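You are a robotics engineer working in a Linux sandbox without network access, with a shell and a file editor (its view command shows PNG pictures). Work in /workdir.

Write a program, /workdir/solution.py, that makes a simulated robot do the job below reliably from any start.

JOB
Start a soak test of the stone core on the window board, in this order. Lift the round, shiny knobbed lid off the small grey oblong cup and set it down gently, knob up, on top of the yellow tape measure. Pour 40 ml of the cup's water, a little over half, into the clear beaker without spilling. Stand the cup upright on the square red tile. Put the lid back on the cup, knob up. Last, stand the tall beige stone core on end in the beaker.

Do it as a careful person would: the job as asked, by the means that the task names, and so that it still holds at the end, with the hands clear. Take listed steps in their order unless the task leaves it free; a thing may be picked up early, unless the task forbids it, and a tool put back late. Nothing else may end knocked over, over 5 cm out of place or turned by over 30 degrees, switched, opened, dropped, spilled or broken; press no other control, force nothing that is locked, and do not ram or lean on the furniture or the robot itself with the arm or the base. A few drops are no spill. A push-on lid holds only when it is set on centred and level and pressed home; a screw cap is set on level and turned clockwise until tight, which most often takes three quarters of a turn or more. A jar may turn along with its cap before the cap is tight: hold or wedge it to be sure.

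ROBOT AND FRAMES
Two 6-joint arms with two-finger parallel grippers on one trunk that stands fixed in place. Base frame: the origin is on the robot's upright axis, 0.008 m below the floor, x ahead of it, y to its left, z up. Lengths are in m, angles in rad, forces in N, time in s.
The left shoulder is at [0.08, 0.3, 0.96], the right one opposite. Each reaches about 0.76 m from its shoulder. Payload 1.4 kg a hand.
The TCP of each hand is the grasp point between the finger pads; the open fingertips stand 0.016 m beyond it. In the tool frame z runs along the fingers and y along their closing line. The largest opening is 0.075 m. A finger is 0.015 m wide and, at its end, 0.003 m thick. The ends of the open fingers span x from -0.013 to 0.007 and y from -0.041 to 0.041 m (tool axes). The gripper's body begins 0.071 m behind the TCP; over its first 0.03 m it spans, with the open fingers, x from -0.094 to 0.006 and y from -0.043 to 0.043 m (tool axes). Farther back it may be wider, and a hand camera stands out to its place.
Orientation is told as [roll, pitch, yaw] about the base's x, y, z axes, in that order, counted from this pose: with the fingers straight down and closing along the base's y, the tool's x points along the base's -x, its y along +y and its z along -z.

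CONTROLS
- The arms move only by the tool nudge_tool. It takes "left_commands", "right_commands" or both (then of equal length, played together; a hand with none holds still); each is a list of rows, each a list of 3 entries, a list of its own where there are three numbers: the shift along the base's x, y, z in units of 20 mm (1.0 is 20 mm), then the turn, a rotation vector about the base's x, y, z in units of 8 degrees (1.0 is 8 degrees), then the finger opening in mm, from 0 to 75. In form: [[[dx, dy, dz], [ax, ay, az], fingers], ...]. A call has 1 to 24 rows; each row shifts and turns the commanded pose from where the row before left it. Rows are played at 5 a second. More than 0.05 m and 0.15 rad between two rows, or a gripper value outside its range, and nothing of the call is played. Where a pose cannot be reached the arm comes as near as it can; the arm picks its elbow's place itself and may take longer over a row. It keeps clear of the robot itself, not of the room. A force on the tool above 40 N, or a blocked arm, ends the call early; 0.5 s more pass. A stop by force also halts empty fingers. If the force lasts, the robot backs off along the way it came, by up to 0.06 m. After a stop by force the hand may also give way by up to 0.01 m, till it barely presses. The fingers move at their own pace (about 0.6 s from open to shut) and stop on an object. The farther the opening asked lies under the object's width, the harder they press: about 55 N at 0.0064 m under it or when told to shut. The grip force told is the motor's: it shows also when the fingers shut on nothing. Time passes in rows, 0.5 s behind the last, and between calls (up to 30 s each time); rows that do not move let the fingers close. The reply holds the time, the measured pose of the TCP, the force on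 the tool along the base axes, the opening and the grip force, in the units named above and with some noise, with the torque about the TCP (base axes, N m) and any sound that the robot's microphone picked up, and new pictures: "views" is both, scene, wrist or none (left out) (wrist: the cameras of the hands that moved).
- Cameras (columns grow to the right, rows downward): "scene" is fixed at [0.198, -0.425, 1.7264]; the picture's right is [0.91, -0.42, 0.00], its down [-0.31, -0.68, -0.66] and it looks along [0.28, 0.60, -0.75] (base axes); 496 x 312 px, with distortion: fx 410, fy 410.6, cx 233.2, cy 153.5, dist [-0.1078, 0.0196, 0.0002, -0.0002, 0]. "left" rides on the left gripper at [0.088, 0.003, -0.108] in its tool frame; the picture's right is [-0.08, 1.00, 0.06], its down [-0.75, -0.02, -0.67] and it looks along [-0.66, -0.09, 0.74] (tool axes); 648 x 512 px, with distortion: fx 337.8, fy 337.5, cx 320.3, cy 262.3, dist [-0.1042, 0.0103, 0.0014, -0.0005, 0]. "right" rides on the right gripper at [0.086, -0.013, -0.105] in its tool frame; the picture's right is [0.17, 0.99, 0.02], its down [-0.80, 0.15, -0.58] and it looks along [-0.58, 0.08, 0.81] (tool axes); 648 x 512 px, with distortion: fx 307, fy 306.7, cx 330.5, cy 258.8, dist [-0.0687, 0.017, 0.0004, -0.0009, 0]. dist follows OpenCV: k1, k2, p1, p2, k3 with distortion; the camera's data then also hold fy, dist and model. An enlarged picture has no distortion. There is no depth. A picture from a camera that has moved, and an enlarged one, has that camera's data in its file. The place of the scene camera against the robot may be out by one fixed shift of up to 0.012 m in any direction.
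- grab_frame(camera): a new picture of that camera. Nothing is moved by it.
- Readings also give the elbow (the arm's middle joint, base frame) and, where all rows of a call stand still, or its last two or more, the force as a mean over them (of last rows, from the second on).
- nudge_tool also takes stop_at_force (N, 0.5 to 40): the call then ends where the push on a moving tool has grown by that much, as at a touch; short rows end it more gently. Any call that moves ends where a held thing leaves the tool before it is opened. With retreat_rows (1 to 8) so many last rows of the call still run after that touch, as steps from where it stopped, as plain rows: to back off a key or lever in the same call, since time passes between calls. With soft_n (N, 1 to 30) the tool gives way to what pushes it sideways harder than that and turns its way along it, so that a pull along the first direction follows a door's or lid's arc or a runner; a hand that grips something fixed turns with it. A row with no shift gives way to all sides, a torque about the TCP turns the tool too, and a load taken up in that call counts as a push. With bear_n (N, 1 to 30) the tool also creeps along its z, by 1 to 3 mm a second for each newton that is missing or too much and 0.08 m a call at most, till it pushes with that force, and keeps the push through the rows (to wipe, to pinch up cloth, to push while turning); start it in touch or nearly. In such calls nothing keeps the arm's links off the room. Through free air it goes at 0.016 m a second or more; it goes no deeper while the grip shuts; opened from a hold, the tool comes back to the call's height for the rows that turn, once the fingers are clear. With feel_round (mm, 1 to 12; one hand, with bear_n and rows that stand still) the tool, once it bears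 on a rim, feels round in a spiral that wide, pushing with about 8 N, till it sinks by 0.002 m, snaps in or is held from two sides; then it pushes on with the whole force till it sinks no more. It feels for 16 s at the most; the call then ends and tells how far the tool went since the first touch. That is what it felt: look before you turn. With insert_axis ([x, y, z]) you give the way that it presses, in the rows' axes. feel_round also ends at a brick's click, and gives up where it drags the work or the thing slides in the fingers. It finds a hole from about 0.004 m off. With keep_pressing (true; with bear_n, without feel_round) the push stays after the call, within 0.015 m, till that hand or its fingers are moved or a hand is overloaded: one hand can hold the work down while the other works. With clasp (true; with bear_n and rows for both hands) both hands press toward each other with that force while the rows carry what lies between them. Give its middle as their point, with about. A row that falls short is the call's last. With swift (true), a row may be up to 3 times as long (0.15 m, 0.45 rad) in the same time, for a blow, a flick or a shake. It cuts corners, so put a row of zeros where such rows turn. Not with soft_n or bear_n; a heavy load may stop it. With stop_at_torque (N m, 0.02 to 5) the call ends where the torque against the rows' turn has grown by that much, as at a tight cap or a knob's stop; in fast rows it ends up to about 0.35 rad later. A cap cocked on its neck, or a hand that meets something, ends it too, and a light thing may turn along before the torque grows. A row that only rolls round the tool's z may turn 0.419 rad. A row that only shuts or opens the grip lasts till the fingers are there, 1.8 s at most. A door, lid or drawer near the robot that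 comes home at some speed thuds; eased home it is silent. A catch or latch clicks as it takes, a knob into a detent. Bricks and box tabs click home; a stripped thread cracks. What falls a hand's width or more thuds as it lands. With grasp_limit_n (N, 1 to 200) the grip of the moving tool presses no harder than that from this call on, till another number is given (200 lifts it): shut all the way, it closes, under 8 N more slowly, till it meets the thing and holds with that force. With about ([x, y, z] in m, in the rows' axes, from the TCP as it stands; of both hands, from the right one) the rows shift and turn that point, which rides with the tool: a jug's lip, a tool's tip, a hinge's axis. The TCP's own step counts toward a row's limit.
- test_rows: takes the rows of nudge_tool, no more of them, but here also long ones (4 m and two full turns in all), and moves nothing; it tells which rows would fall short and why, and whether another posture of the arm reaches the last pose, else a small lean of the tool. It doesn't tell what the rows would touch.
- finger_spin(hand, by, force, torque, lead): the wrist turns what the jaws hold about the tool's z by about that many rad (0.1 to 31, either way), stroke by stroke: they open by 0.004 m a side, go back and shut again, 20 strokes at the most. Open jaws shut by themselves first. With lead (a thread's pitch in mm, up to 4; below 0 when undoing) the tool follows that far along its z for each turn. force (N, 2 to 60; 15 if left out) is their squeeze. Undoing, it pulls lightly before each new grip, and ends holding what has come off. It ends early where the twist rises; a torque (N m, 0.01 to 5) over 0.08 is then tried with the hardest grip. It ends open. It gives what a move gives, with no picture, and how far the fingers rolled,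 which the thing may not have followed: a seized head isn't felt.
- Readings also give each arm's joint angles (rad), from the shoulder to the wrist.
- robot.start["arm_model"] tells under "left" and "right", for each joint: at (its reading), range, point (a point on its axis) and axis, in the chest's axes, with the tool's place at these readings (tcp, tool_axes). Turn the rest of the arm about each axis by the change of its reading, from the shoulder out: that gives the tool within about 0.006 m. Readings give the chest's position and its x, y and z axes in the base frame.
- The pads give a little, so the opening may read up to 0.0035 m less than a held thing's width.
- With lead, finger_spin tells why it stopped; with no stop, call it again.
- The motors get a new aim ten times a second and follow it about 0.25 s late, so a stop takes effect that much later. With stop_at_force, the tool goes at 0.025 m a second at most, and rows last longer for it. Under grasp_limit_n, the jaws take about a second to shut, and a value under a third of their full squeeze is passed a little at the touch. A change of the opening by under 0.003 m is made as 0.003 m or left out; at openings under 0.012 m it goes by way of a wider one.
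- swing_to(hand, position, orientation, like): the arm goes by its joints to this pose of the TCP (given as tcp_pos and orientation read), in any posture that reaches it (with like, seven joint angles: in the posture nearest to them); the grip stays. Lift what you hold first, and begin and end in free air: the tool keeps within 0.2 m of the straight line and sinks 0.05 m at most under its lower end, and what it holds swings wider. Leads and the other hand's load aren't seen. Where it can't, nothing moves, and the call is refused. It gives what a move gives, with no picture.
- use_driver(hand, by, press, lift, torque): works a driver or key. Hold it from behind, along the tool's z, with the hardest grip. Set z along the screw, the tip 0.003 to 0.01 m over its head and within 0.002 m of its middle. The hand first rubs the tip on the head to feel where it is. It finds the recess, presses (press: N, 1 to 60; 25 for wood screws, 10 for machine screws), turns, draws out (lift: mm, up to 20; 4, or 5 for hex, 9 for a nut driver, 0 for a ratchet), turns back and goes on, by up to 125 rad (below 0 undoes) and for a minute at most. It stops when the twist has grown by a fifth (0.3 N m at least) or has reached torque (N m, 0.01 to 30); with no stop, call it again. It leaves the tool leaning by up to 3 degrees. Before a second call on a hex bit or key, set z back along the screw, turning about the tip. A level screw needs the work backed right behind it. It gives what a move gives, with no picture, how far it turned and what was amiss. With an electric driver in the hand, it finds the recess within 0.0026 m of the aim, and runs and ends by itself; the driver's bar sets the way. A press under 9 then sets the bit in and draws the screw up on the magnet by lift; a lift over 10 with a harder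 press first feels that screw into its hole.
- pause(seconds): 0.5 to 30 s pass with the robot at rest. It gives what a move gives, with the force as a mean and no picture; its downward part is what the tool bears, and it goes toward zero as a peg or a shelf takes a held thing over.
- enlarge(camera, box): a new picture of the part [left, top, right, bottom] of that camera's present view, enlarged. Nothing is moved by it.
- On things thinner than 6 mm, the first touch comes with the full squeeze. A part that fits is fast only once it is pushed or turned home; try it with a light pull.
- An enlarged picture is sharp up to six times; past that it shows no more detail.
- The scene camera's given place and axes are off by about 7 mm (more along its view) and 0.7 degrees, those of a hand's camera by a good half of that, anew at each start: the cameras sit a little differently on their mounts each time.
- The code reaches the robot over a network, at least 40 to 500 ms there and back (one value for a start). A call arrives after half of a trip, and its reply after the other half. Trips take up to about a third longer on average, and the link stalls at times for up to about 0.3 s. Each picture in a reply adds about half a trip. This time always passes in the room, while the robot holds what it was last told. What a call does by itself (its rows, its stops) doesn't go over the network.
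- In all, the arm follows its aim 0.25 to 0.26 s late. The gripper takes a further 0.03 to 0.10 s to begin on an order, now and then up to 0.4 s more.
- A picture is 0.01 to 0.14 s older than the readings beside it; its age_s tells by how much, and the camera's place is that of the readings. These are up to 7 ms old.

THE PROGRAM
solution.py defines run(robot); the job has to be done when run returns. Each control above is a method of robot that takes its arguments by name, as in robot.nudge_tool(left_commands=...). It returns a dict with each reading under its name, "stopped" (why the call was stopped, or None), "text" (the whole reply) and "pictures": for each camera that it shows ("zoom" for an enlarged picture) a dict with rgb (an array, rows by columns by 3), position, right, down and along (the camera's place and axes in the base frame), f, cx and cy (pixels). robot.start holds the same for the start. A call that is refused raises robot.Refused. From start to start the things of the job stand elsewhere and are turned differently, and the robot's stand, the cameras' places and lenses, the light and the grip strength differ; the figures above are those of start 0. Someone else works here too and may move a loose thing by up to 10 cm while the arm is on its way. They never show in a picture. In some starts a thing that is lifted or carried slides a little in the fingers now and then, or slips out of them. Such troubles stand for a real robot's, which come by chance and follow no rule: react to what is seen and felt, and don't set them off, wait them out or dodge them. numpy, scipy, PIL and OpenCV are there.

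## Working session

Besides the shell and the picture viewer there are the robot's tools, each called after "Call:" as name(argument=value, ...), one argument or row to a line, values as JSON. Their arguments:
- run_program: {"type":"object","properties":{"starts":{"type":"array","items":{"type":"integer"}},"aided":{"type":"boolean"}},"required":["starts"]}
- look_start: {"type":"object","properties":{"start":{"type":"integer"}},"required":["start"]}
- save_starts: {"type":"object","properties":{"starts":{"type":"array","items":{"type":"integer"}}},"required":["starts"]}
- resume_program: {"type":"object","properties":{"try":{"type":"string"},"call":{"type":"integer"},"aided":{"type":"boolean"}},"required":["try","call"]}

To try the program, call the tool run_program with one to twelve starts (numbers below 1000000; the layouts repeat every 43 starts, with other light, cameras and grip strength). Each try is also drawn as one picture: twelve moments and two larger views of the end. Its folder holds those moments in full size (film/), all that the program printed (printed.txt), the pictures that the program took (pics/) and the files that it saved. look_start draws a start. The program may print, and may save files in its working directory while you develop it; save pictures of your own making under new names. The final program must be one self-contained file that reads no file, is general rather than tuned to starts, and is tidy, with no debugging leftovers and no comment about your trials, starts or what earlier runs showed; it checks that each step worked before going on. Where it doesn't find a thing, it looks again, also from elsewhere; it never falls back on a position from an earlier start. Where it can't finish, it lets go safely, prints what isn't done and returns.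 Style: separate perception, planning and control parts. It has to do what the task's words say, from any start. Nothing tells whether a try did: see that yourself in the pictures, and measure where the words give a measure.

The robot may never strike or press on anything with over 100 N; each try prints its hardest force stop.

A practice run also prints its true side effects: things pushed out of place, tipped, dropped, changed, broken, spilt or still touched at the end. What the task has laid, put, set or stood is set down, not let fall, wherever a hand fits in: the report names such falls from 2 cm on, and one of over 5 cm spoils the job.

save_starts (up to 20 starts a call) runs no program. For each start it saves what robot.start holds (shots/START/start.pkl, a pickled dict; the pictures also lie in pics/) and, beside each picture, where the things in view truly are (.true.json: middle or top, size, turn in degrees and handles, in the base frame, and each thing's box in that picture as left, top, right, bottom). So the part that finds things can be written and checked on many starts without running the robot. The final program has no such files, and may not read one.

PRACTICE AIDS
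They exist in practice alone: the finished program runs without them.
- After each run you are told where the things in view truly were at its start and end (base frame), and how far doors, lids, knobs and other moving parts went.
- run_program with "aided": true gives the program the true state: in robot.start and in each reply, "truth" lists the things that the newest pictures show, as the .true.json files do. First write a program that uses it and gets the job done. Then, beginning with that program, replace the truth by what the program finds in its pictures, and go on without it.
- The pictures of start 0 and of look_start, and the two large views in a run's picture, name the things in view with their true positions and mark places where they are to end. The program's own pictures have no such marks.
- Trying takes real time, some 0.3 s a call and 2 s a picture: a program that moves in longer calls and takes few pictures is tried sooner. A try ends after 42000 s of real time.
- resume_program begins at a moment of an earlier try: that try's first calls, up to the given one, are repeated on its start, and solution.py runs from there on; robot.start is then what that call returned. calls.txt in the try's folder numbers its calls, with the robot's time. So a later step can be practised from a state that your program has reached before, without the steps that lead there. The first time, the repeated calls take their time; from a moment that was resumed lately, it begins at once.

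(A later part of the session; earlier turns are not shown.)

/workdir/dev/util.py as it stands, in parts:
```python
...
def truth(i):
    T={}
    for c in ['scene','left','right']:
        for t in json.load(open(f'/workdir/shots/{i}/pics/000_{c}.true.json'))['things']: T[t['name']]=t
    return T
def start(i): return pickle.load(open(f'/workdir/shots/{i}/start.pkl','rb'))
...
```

View /workdir/runs/033_start39/film.png

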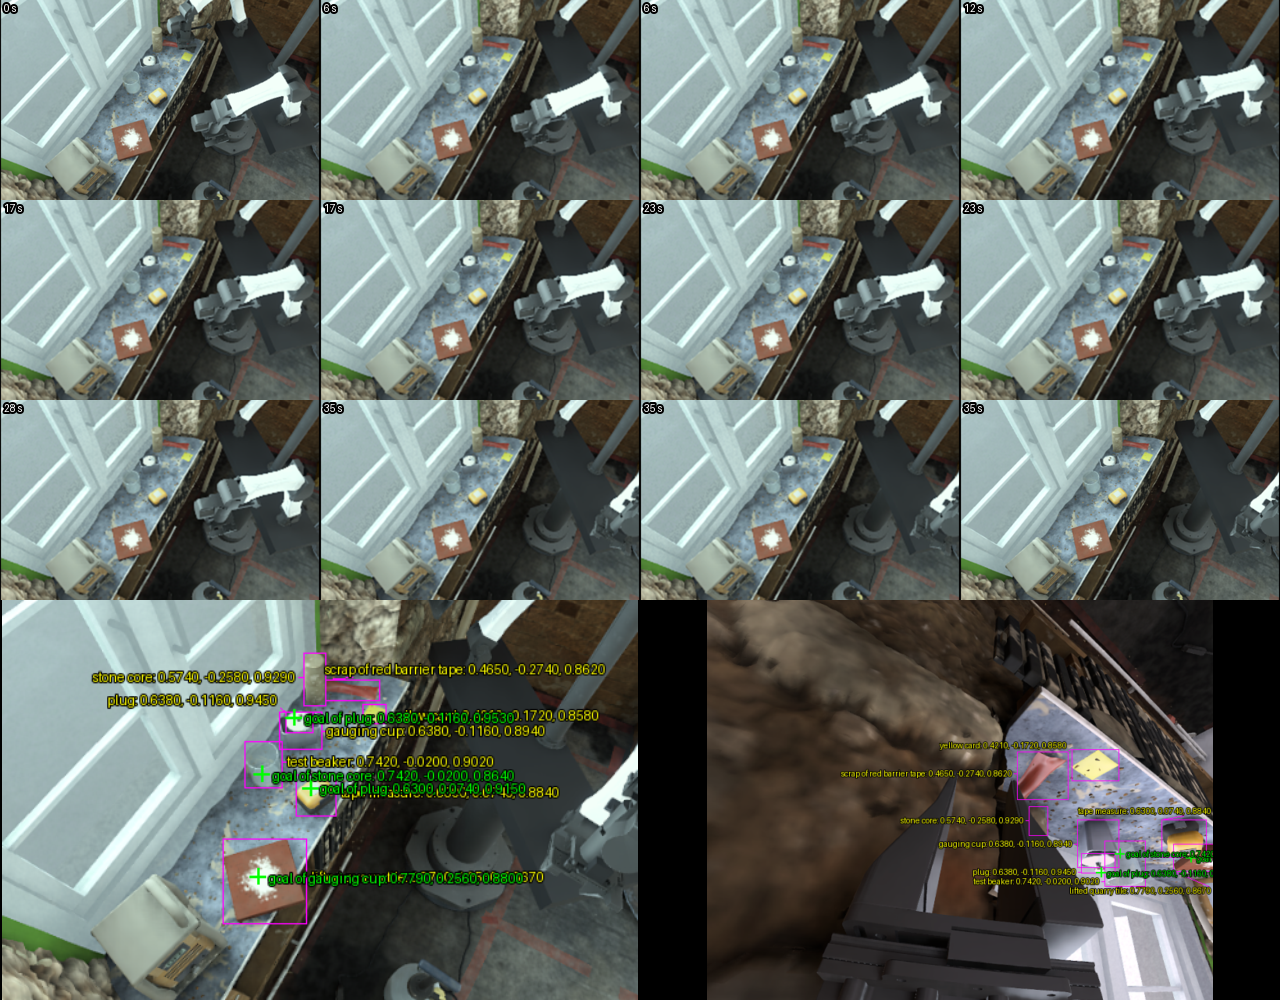

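Call:
save_starts(
  starts=[34,35,36,37,38,39,40,41,42,82,125,168,211],
)

```text
shots/34: start.pkl, pics/000_scene.true.json, pics/000_right.true.json, pics/000_left.true.json
shots/35: start.pkl, pics/000_scene.true.json, pics/000_right.true.json, pics/000_left.true.json
shots/36: start.pkl, pics/000_scene.true.json, pics/000_right.true.json, pics/000_left.true.json
shots/37: start.pkl, pics/000_scene.true.json, pics/000_right.true.json, pics/000_left.true.json
shots/38: start.pkl, pics/000_scene.true.json, pics/000_right.true.json, pics/000_left.true.json
shots/39: start.pkl, pics/000_scene.true.json, pics/000_right.true.json, pics/000_left.true.json
shots/40: start.pkl, pics/000_scene.true.json, pics/000_right.true.json, pics/000_left.true.json
shots/41: start.pkl, pics/000_scene.true.json, pics/000_right.true.json, pics/000_left.true.json
shots/42: start.pkl, pics/000_scene.true.json, pics/000_right.true.json, pics/000_left.true.json
shots/82: start.pkl, pics/000_scene.true.json, pics/000_right.true.json, pics/000_left.true.json
shots/125: start.pkl, pics/000_scene.true.json, pics/000_right.true.json, pics/000_left.true.json
shots/168: start.pkl, pics/000_scene.true.json, pics/000_right.true.json, pics/000_left.true.json
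shots/211: start.pkl, pics/000_scene.true.json, pics/000_right.true.json, pics/000_left.true.json
```

```bash
cd /workdir; sed -n 1,72p dev/util.py | cut -c1-200; sed -n 80,89p dev/util.py; cat tmp/kk.sh; ls shots | tr '\n' ' '; python3 - <<'E'
import sys; sys.path.insert(0,'/workdir/dev')
from util import *
np.set_printoptions(precision=3,suppress=True,linewidth=200)
for s in list(range(43))+[82,125,168,211]:
    T=truth(s); st=start(s); c=[t for n,t in T.items() if n.startswith('yello')]
    if c:
        k=[v for kk,v in c[0].items() if 'corner' in kk][0]; k=np.array(k); d=k[0]-k[1]; yaw=np.degrees(np.arctan2(d[1],d[0]))-90; cc=c[0]['centre']
    else: yaw=np.nan; cc=None
    print(s,'%.0f'%yaw,cc,np.array(st['right_tcp_pos']),np.array(st['left_tcp_pos']),np.array(st['pictures']['scene']['position']))
E
```

```text
import json,pickle,numpy as np,cv2
def truth(i):
    T={}
    for c in ['scene','left','right']:
        for t in json.load(open(f'/workdir/shots/{i}/pics/000_{c}.true.json'))['things']: T[t['name']]=t
    return T
def start(i): return pickle.load(open(f'/workdir/shots/{i}/start.pkl','rb'))
def proj(p,X):
    X=np.asarray(X,float); d=X-p['position']
    z=d@p['along']; x=d@p['right']/z; y=d@p['down']/z
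    k=p.get('dist',np.zeros(5)); r=x*x+y*y; g=1+k[0]*r+k[1]*r*r
    return np.stack([p['f']*(x*g+2*k[2]*x*y+k[3]*(r+2*x*x))+p['cx'],p.get('fy',p['f'])*(y*g+k[2]*(r+2*y*y)+2*k[3]*x*y)+p['cy']],-1)
def sheet(ims,n,path,scale=1):
    h=max(i.shape[0] for i in ims); w=max(i.shape[1] for i in ims)
    ims=[cv2.copyMakeBorder(i if i.ndim==3 else cv2.cvtColor(i,cv2.COLOR_GRAY2RGB),0,h-i.shape[0],0,w-i.shape[1],cv2.BORDER_CONSTANT) for i in ims]
    while len(ims)%n: ims.append(np.zeros_like(ims[0]))
    o=np.vstack([np.hstack(ims[i:i+n]) for i in range(0,len(ims),n)])
    if scale!=1: o=cv2.resize(o,None,fx=scale,fy=scale,interpolation=cv2.INTER_AREA if scale<1 else cv2.INTER_CUBIC)
    cv2.imwrite(path,o[...,::-1])
def circ(c,r,z,n=48):
    a=np.linspace(0,2*np.pi,n); return np.c_[c[0]+r*np.cos(a),c[1]+r*np.sin(a),z+0*a]
def rect(c,s,yaw,z):
    a=np.radians(yaw); u=np.array([np.cos(a),np.sin(a)]); v=np.array([-u[1],u[0]])
    P=[np.r_[np.array(c[:2])+i*u*s[0]/2+j*v*s[1]/2,z] for i,j in [(1,1),(1,-1),(-1,-1),(-1,1),(1,1)]]
    return np.vstack([np.linspace(P[i],P[i+1],10) for i in range(4)])
def curves(T):
    C=[]
    for n,t in T.items():
        if n in('plug',): C.append(circ(t['centre'],.034,t['foot_top_z'][0]))
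        if n in('test beaker','stone core'): C+=[circ(t['centre'],t['size'][1]/2,z) for z in t['foot_top_z']]
        if n in('gauging cup','lifted quarry tile','tape measure'): C+=[rect(t['centre'],t['size'],t['yaw'],z) for z in t['foot_top_z']]
    return C
def draw(p,C,col=(0,255,0),im=None):
    im=p['rgb'].copy() if im is None else im
    for c in C:
        d=c-p['position']
        if ((d@p['along'])<0.4*np.linalg.norm(d,axis=1)).any(): continue
        cv2.polylines(im,[np.round(proj(p,c)*16).astype(np.int32)],False,col,1,cv2.LINE_AA,4)
    return im
def runlog(n,s="*"):
    import glob; return pickle.load(open(glob.glob(f'/workdir/runs/{n:03d}_start{s}/log.pkl')[0],'rb'))
def flip(im): return np.ascontiguousarray(im[::-1,::-1])
def posture_of(r,side,link,load=0):
    import sol
    from scipy.spatial.transform import Rotation
    T=sol.pose(r[side+'_tcp_pos'],Rotation.from_euler('xyz',r[side+'_orientation']).as_matrix()@sol.FINGERS_DOWN)
    q=link.inverse(T)[0]; P=sol.Posture(T,q,r[side+'_opening'],load)
    if 'cmd' in r and r['cmd'][0]==side: P.way=-np.tanh((q-link.inverse(sol.pose(*r['cmd'][1:]))[0])/.004)
    return P
def dots(v,X,im=None,col=(0,255,0),k=1):
    if im is None: im=cv2.resize(v.rgb,None,fx=k,fy=k,interpolation=cv2.INTER_CUBIC)
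    for u in v.project(X):
        x,y=np.round((u+.5)*k-.5).astype(int)
        if 0<=x<im.shape[1] and 0<=y<im.shape[0]: im[y,x]=col
    return im
def fat(v,X,k=1,im=None,col=(0,255,0)):
    if im is None: im=cv2.resize(v.rgb,None,fx=k,fy=k,interpolation=cv2.INTER_CUBIC)
    for u in v.project(X): cv2.circle(im,tuple(np.round(((u+.5)*k-.5)*16).astype(int).tolist()),12,col,-1,cv2.LINE_AA,4)
    return im
def mkview(d,P,E):
    import sol
    v=sol.View.__new__(sol.View); v.rgb=d['rgb']; v.lens=sol.Lens.__new__(sol.Lens); v.lens.__dict__=d['lens']; v.given=d['given']; v.errors=E; v.posture=sol.Posture(**P) if P else None; v.place(); re
def survey(s):
    import sol,glob
    o=pickle.load(open(sorted(glob.glob(f'/workdir/runs/*_start{s}/survey.pkl'))[-1],'rb')); E=sol.ArmErrors(sol.Linkage(start(s%43),'left'))
    return [mkview(d,P,E) for d,P in o['views']],o
NAMES={'plug':'LID','gauging cup':'CUP','test beaker':'BEAKER','stone core':'CORE','lifted quarry tile':'TILE','tape measure':'TAPE'}
def true_things(s):
    import sol
    T=truth(s%43) if isinstance(s,int) else s
    return {k:(getattr(sol,k),sol.pose([*T[n]['centre'][:2],T[n]['foot_top_z'][0]],sol.about(2,np.radians(T[n]['yaw'])))) for n,k in NAMES.items() if n in T}
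def board(s): return pickle.load(open(f'/workdir/tmp/board{s}.pkl','rb'))
def true_scene(s):
    import sol,types
    T=truth(s%43); B=sol.Board.__new__(sol.Board); B.height=T['gauging cup']['foot_top_z'][0]
    c=np.array([t['centre'] for n,t in T.items() if n.startswith('scrap')] or [t['centre'] for n,t in T.items() if n.startswith('yello')])[0]; l=np.array(T['laser level']['centre']) if 'laser level' in T else c+[0,.82,0]; loc=np.array([.143,.105,0] if any(n.startswith('scrap') for n in T) else [.045,.159,0])
    R=sol.about(2,sol.bearing(l-c)-sol.bearing(np.array([.142,.926,0])-loc)); o=c-R@loc; B.frame=sol.pose([*o[:2],B.height],R); S=sol.Scene(B)
    for k,(sh,P) in true_things(s).items(): t=getattr(S,k.lower()); t.pose=P; t.missing=False
    return S
def arm(s,side):
    import sol,types
    return sol.Hand(types.SimpleNamespace(start=start(s%43)),side)
export OMP_NUM_THREADS=1; cd /workdir
python3 tmp/kin.py "list($1)[::2]" > tmp/k0.txt 2>&1 & python3 tmp/kin.py "list($1)[1::2]" > tmp/k1.txt 2>&1; wait
cat tmp/k0.txt tmp/k1.txt | sort -n | grep -v "^[0-9]* sim [0-9]*s cpu [0-9]*s \(([a-z ]*) \)\?L:lid L:cup L:lid L:core$" | cut -c1-${2:-170}
0 1 10 11 12 125 13 14 15 16 168 17 18 19 2 20 21 211 22 23 24 25 26 27 28 29 3 30 31 32 33 34 35 36 37 38 39 4 40 41 42 43 44 5 50 54 6 7 8 82 86 9 0 -186 [0.402, -0.178, 0.874] [ 0.297 -0.247  0.884] [0.305 0.299 0.888] [ 0.198 -0.425  1.726]
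1 -174 [0.423, -0.098, 0.861] [ 0.303 -0.298  0.884] [0.304 0.3   0.885] [-0.302  0.644  2.013]
2 -176 [0.356, -0.096, 0.858] [ 0.235 -0.461  1.034] [0.305 0.3   1.033] [ 0.194 -0.694  1.684]
3 -175 [0.405, -0.095, 0.876] [ 0.293 -0.375  0.884] [0.292 0.378 0.884] [ 0.038 -0.651  1.577]
4 -175 [0.362, -0.06, 0.859] [ 0.242 -0.465  1.034] [0.303 0.3   1.032] [ 0.219 -0.59   1.793]
5 -185 [0.362, -0.142, 0.866] [ 0.307 -0.302  1.034] [0.307 0.302 1.029] [ 0.184 -0.415  1.784]
6 -183 [0.528, -0.192, 0.861] [ 0.396 -0.303  0.884] [0.394 0.299 0.888] [ 0.205 -0.405  1.741]
7 -174 [0.389, -0.081, 0.864] [ 0.292 -0.377  0.884] [0.305 0.299 0.884] [-0.093  0.365  1.827]
8 -179 [0.4, -0.075, 0.869] [ 0.235 -0.461  1.034] [0.305 0.303 1.033] [ 0.278 -0.663  1.749]
9 -184 [0.338, -0.171, 0.869] [ 0.39  -0.224  1.038] [0.305 0.3   1.031] [0.206 0.289 1.908]
10 -176 [0.399, -0.108, 0.873] [ 0.293 -0.376  0.884] [0.306 0.299 0.885] [ 0.138 -0.535  1.76 ]
11 -177 [0.553, -0.136, 0.872] [ 0.396 -0.301  0.884] [0.398 0.301 0.885] [ 0.354 -0.534  1.702]
12 -186 [0.463, -0.205, 0.87] [ 0.306 -0.299  0.884] [0.393 0.299 0.893] [0.519 0.701 1.616]
13 -176 [0.396, -0.113, 0.86] [ 0.237 -0.462  1.034] [0.305 0.303 1.033] [ 0.006 -1.199  2.199]
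14 -177 [0.41, -0.143, 0.86] [ 0.389 -0.219  0.886] [0.301 0.302 0.89 ] [0.027 0.517 1.722]
15 -173 [0.418, -0.102, 0.86] [ 0.303 -0.3    0.884] [0.307 0.3   0.885] [ 0.334 -0.46   1.759]
16 -173 [0.429, -0.06, 0.87] [ 0.306 -0.3    0.885] [0.306 0.3   0.885] [ 0.269 -0.661  2.082]
17 -185 [0.469, -0.194, 0.863] [ 0.306 -0.299  0.884] [0.396 0.303 0.886] [ 0.049 -0.437  1.676]
18 -174 [0.434, -0.097, 0.862] [ 0.302 -0.302  0.884] [0.306 0.301 0.884] [ 0.2   -0.698  2.024]
19 -181 [0.346, -0.163, 0.862] [ 0.389 -0.221  0.886] [0.307 0.301 0.887] [-0.057  0.822  1.897]
20 -184 [0.406, -0.123, 0.857] [ 0.298 -0.244  0.884] [0.303 0.302 0.887] [0.233 0.773 1.559]
21 -176 [0.343, -0.066, 0.857] [ 0.237 -0.461  1.034] [0.304 0.298 1.033] [ 0.015 -0.685  1.634]
22 -185 [0.396, -0.162, 0.867] [ 0.388 -0.222  0.885] [0.303 0.3   0.891] [-0.002  0.503  1.694]
23 -182 [0.498, -0.113, 0.862] [ 0.306 -0.3    0.884] [0.397 0.297 0.885] [ 0.252 -0.521  1.72 ]
24 -181 [0.43, -0.098, 0.872] [ 0.292 -0.378  0.884] [0.306 0.3   0.884] [0.218 0.86  1.591]
25 nan None [ 0.298 -0.242  0.884] [0.292 0.376 0.885] [ 0.031 -0.462  1.632]
26 -181 [0.374, -0.096, 0.875] [ 0.237 -0.462  1.034] [0.308 0.298 1.033] [0.473 0.671 1.821]
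27 -182 [0.334, -0.172, 0.871] [ 0.388 -0.222  1.035] [0.305 0.3   1.033] [-0.142 -0.625  1.882]
28 -174 [0.563, -0.093, 0.866] [ 0.398 -0.303  0.884] [0.305 0.302 0.885] [0.067 0.396 1.836]
29 -183 [0.55, -0.175, 0.869] [ 0.399 -0.303  0.884] [0.396 0.297 0.886] [ 0.289 -0.38   1.809]
30 -174 [0.427, -0.115, 0.861] [ 0.305 -0.3    0.884] [0.299 0.245 0.885] [ 0.145 -0.498  1.69 ]
31 -184 [0.353, -0.2, 0.864] [ 0.299 -0.244  0.884] [0.307 0.298 0.885] [0.194 0.598 1.693]
32 -184 [0.37, -0.154, 0.863] [ 0.385 -0.221  0.885] [0.399 0.3   0.888] [ 0.103 -0.439  1.625]
33 -186 [0.394, -0.153, 0.874] [ 0.299 -0.245  0.884] [0.307 0.302 0.885] [0.483 0.64  1.724]
34 -178 [0.384, -0.125, 0.874] [ 0.297 -0.246  0.884] [0.305 0.3   0.885] [ 0.104 -0.777  1.86 ]
35 -175 [0.378, -0.077, 0.875] [ 0.238 -0.461  1.034] [0.323 0.302 1.034] [ 0.11  -0.739  1.605]
36 nan None [ 0.301 -0.245  0.883] [0.396 0.3   0.885] [-0.112 -0.531  1.964]
37 -174 [0.49, -0.09, 0.873] [ 0.308 -0.3    0.885] [0.306 0.301 0.886] [0.206 0.617 1.743]
38 -179 [0.491, -0.024, 0.873] [ 0.308 -0.302  0.885] [0.397 0.3   0.886] [0.009 0.326 1.827]
39 -218 [0.421, -0.172, 0.858] [ 0.386 -0.219  0.887] [0.398 0.301 0.886] [0.687 0.591 1.761]
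40 -186 [0.502, -0.13, 0.871] [ 0.305 -0.299  0.884] [0.396 0.3   0.886] [ 0.165 -0.524  1.682]
41 -184 [0.345, -0.177, 0.864] [ 0.299 -0.244  0.884] [0.307 0.301 0.885] [ 0.121 -0.448  1.668]
42 -185 [0.328, -0.114, 0.862] [ 0.24  -0.462  1.149] [0.306 0.297 0.885] [0.35  0.706 1.769]
82 -218 [0.421, -0.172, 0.858] [ 0.388 -0.219  0.886] [0.398 0.298 0.887] [0.427 0.792 1.545]
125 -218 [0.421, -0.172, 0.858] [ 0.388 -0.221  0.886] [0.398 0.301 0.886] [0.318 0.796 1.489]
168 -218 [0.421, -0.172, 0.858] [ 0.388 -0.221  0.886] [0.398 0.302 0.886] [0.401 0.566 1.768]
211 -218 [0.421, -0.172, 0.858] [ 0.386 -0.219  0.886] [0.398 0.301 0.887] [0.745 0.602 1.74 ]
```

```bash
cd /workdir && wc -l src/* && md5sum solution.py tmp/solution_031.py
```

```text
    39 src/00_head.py
   133 src/10_geometry.py
   166 src/20_robot.py
   169 src/25_things.py
   248 src/30_views.py
   229 src/35_board.py
   233 src/40_finding.py
   406 src/50_planning.py
   167 src/70_arm.py
   247 src/75_hand.py
   217 src/90_job.py
  2254 total
b0bdf469739b43400b2e0945224cf65d  solution.py
b0bdf469739b43400b2e0945224cf65d  tmp/solution_031.py
```

```bash
cd /workdir && cat src/90_job*
```

```text
# ======================================================================================
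# The job
# ======================================================================================

def station(x, y, z, pitch, heading, roll=0):
    """A tool pose, with its angles in degrees."""
    return pose([x, y, z], aimed(pitch * DEG, heading * DEG, roll * DEG))


# Where the hands rest, and the poses from which each first looks over the board.
RESTS = {"left": station(0.23, 0.43, 1.06, 25, 41), "right": station(0.2, -0.45, 1.06, 25, -51)}
TOURS = {
    "left": [station(0.30, 0.30, 1.08, 25, -5, -10), station(0.34, 0.18, 1.07, 30, -65, -60),
             station(0.39, 0.26, 1.17, 40, -5, -80), station(0.30, 0.20, 1.07, 30, 20, -30),
             station(0.25, 0.13, 1.14, 35, -25, -20), station(0.37, 0.09, 1.08, 40, 20, 70),
             station(0.30, 0.28, 1.07, 30, 40, 70), station(0.38, 0.04, 1.08, 30, -40, 80)],
    "right": [station(0.22, -0.16, 1.1, 28, 45), station(0.34, -0.02, 1.1, 30, 25, -40),
              station(0.33, 0.0, 1.15, 36, 60, 10), station(0.36, -0.08, 1.09, 30, 75, 60)]}


@dataclass
class Water:
    """The cup's water at first and now; None where it has yet to be measured."""
    full: float = None
    left: float = None


class Job:
    """The steps in their order. A step that goes wrong is taken up again from how things stand."""

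    TRIES = 8
    SHORTFALL = 3 * ML

    def __init__(self, robot):
        self.left, self.right = self.hands = [Hand(robot, side) for side in ("left", "right")]
        self.hand, self.scene, self.water = self.left, None, Water()
        self.mishaps = (Trouble, robot.Refused, ValueError)

    def run(self):
        steps = [(self.survey, "find the things"),
                 (self.lid_aside, "set the lid on the tape measure"),
                 (self.dose, "pour 40 ml into the beaker and stand the cup on the tile"),
                 (self.lid_back, "put the lid back on the cup"),
                 (self.core_in, "stand the core in the beaker"),
                 (self.confirm, "check that all still stands in its place")]
        while steps and self.attempt(steps[0][0]):
            print("Done:", steps.pop(0)[1])
        self.attempt(self.withdraw)
        for _, words in steps:
            print("NOT done:", words)

    def attempt(self, step):
        for earlier in range(self.TRIES):
            try:
                step()
                return True
            except self.mishaps as trouble:
                print("Trouble:", trouble)
                if earlier >= 2:
                    self.hand.shun()
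                remedies = {BadGrip: self.set_aside, NoPlan: self.look_over}
                with suppress(*self.mishaps):
                    remedies.get(type(trouble), self.hand.back_off)()
        return False

    def survey(self):
        """Bring the hands up clear of the board, and look over it with the left one."""
        self.right.fold(RESTS["right"])
        if self.left.aim[2, 3] < 1:
            self.left.move(station(0.29, 0.3, 1.06, 18, 0), BRISK)
        views = self.tour(self.left)
        self.scene = self.left.scene = Scene(Board(views, 0.85))
        self.left.aim = self.left.tool
        self.scene.discover(views)
        for view in views[::3]:
            self.scene.board.align(view, self.scene.screens())
        self.search()

    def lid_aside(self):
        self.bring(self.scene.lid, Place(self.scene.tape))

    def dose(self):
        """Pour, stand the cup on the tile, and check by the water that is left in it."""
        water = self.water
        pour = water.full is None or water.left is not None
        self.bring(self.scene.cup, Place(self.scene.tile), pour)
        water.left = self.measure_water()
        print(f"Poured {(water.full - water.left) / ML:.1f} ml of {water.full / ML:.1f} ml.")
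        if water.full - water.left < DOSE - self.SHORTFALL:
            raise Trouble("too little water was poured")

    def lid_back(self):
        self.bring(self.scene.lid, Place(self.scene.cup))

    def core_in(self):
        self.bring(self.scene.core, Place(self.scene.beaker, inside=True))

    def confirm(self):
        """Look at the cup once more, and put right what has been moved meanwhile."""
        cup, on_tile = self.scene.cup, Place(self.scene.tile)
        self.search()
        if not self.hand.held:
            self.use(self.left)
            self.hand.inspect(cup, self.hand.aim)
        if not on_tile.holds(cup):
            self.lid_aside()
            self.bring(cup, on_tile)
        self.lid_back()
        self.core_in()

    def bring(self, thing, place, pour=False):
        """Move a thing to its place, after any moves that have to make way for that."""
        self.search()
        for _ in range(4):
            if self.hand.held is not thing:
                self.set_aside()
                if place.holds(thing) and not pour:
                    return
                move = self.plan(thing, place, pour)
                if move.place is place and pour and self.water.full is None:
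                    self.water.full = self.water.left = self.measure_water(1.3 * DOSE)
                self.use(move.arm)
                self.hand.take(move)
                if move.place is not place:
                    self.hand.put(move.place)
                    continue
            if pour:
                if self.water.full is None or self.hand.grasps is not GRASPS[CUP][0]:
                    raise BadGrip("the cup wasn't taken up for pouring")
                self.hand.pour(self.water, self.water.full - DOSE)
            self.hand.put(place)
            return
        raise Trouble(f"the {thing.name} can't be got at")

    def plan(self, thing, place, pour):
        """The next move; it is planned anew if its hand first has to get its bearings."""
        move = Tactics(self.scene, self.hands).next_move(thing, place, pour)
        if move.arm.scene is None:
            self.use(move.arm)
            return self.plan(thing, place, pour)
        return move

    def measure_water(self, least=0.0):
        """The water in the cup, as this hand sees it, or else the other one."""
        with suppress(NoOutlook):
            return self.hand.measure_water(least)
        self.use(self.right if self.hand is self.left else self.left)
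        return self.hand.measure_water(least)

    def set_aside(self):
        """Set down what the hand holds, on a free spot."""
        if self.hand.held:
            self.hand.put(Tactics(self.scene, self.hands).parking(self.hand))

    def use(self, hand):
        """Let the other hand rest, and get this one ready."""
        if hand is not self.hand:
            self.rest()
            self.hand = hand
        if hand.scene is None:
            views = self.tour(hand)
            screens = self.scene.screens()
            if not any(self.scene.board.align(view, screens, 80) for view in views):
                raise Trouble(f"the {hand.side} hand's camera doesn't show the board")
            for reach, view in product((25, 8), views):
                self.scene.board.align(view, screens, reach)
            hand.scene, hand.aim = self.scene, hand.tool

    @staticmethod
    def tour(hand):
        """Views of the board from all round; those of a repeated tour are from other places."""
        views, base = [], hand.errors.nominal.base
        inward = hand.tours % 3 * -4 * DEG * np.sign(base[1])
        hand.opening, hand.tours = WIDE_OPEN, hand.tours + 1
        for goal in TOURS[hand.side]:
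            hand.swing(swung(goal, base, inward))
            views.append(hand.picture())
        calibrate_mount(views)
        return views

    def look_over(self):
        """Look at each thing once more."""
        self.use(self.left)
        for thing in self.scene.things:
            with suppress(Trouble):
                self.hand.inspect(thing, self.hand.aim)

    def search(self):
        """Look for missing things: at their last place, and then ever farther from it."""
        board = self.scene.board
        spots = apply(board.frame, np.column_stack(grid(0.13, np.arange(0.2, 0.8, 0.11), 0)))
        for thing in self.scene.things:
            if thing.missing:
                self.use(self.hand if self.hand.held else self.left)
                points = np.r_[[[*thing.foot[:2], board.height]],
                               spots[np.argsort(norm(spots - thing.foot, axis=1))]]
                self.hand.search(thing, points[board.covers(points)])

    def rest(self):
        if self.hand.scene:
            self.hand.go(RESTS[self.hand.side])
        else:
            self.hand.swing(RESTS[self.hand.side])

    def withdraw(self):
        """Empty the hand and get it clear; failing that, take things to be where last seen."""
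        try:
            self.set_aside()
            self.rest()
        except Trouble:
            for thing in self.scene.things if self.scene else []:
                thing.missing = False
            raise


def run(robot):
    Job(robot).run()
```

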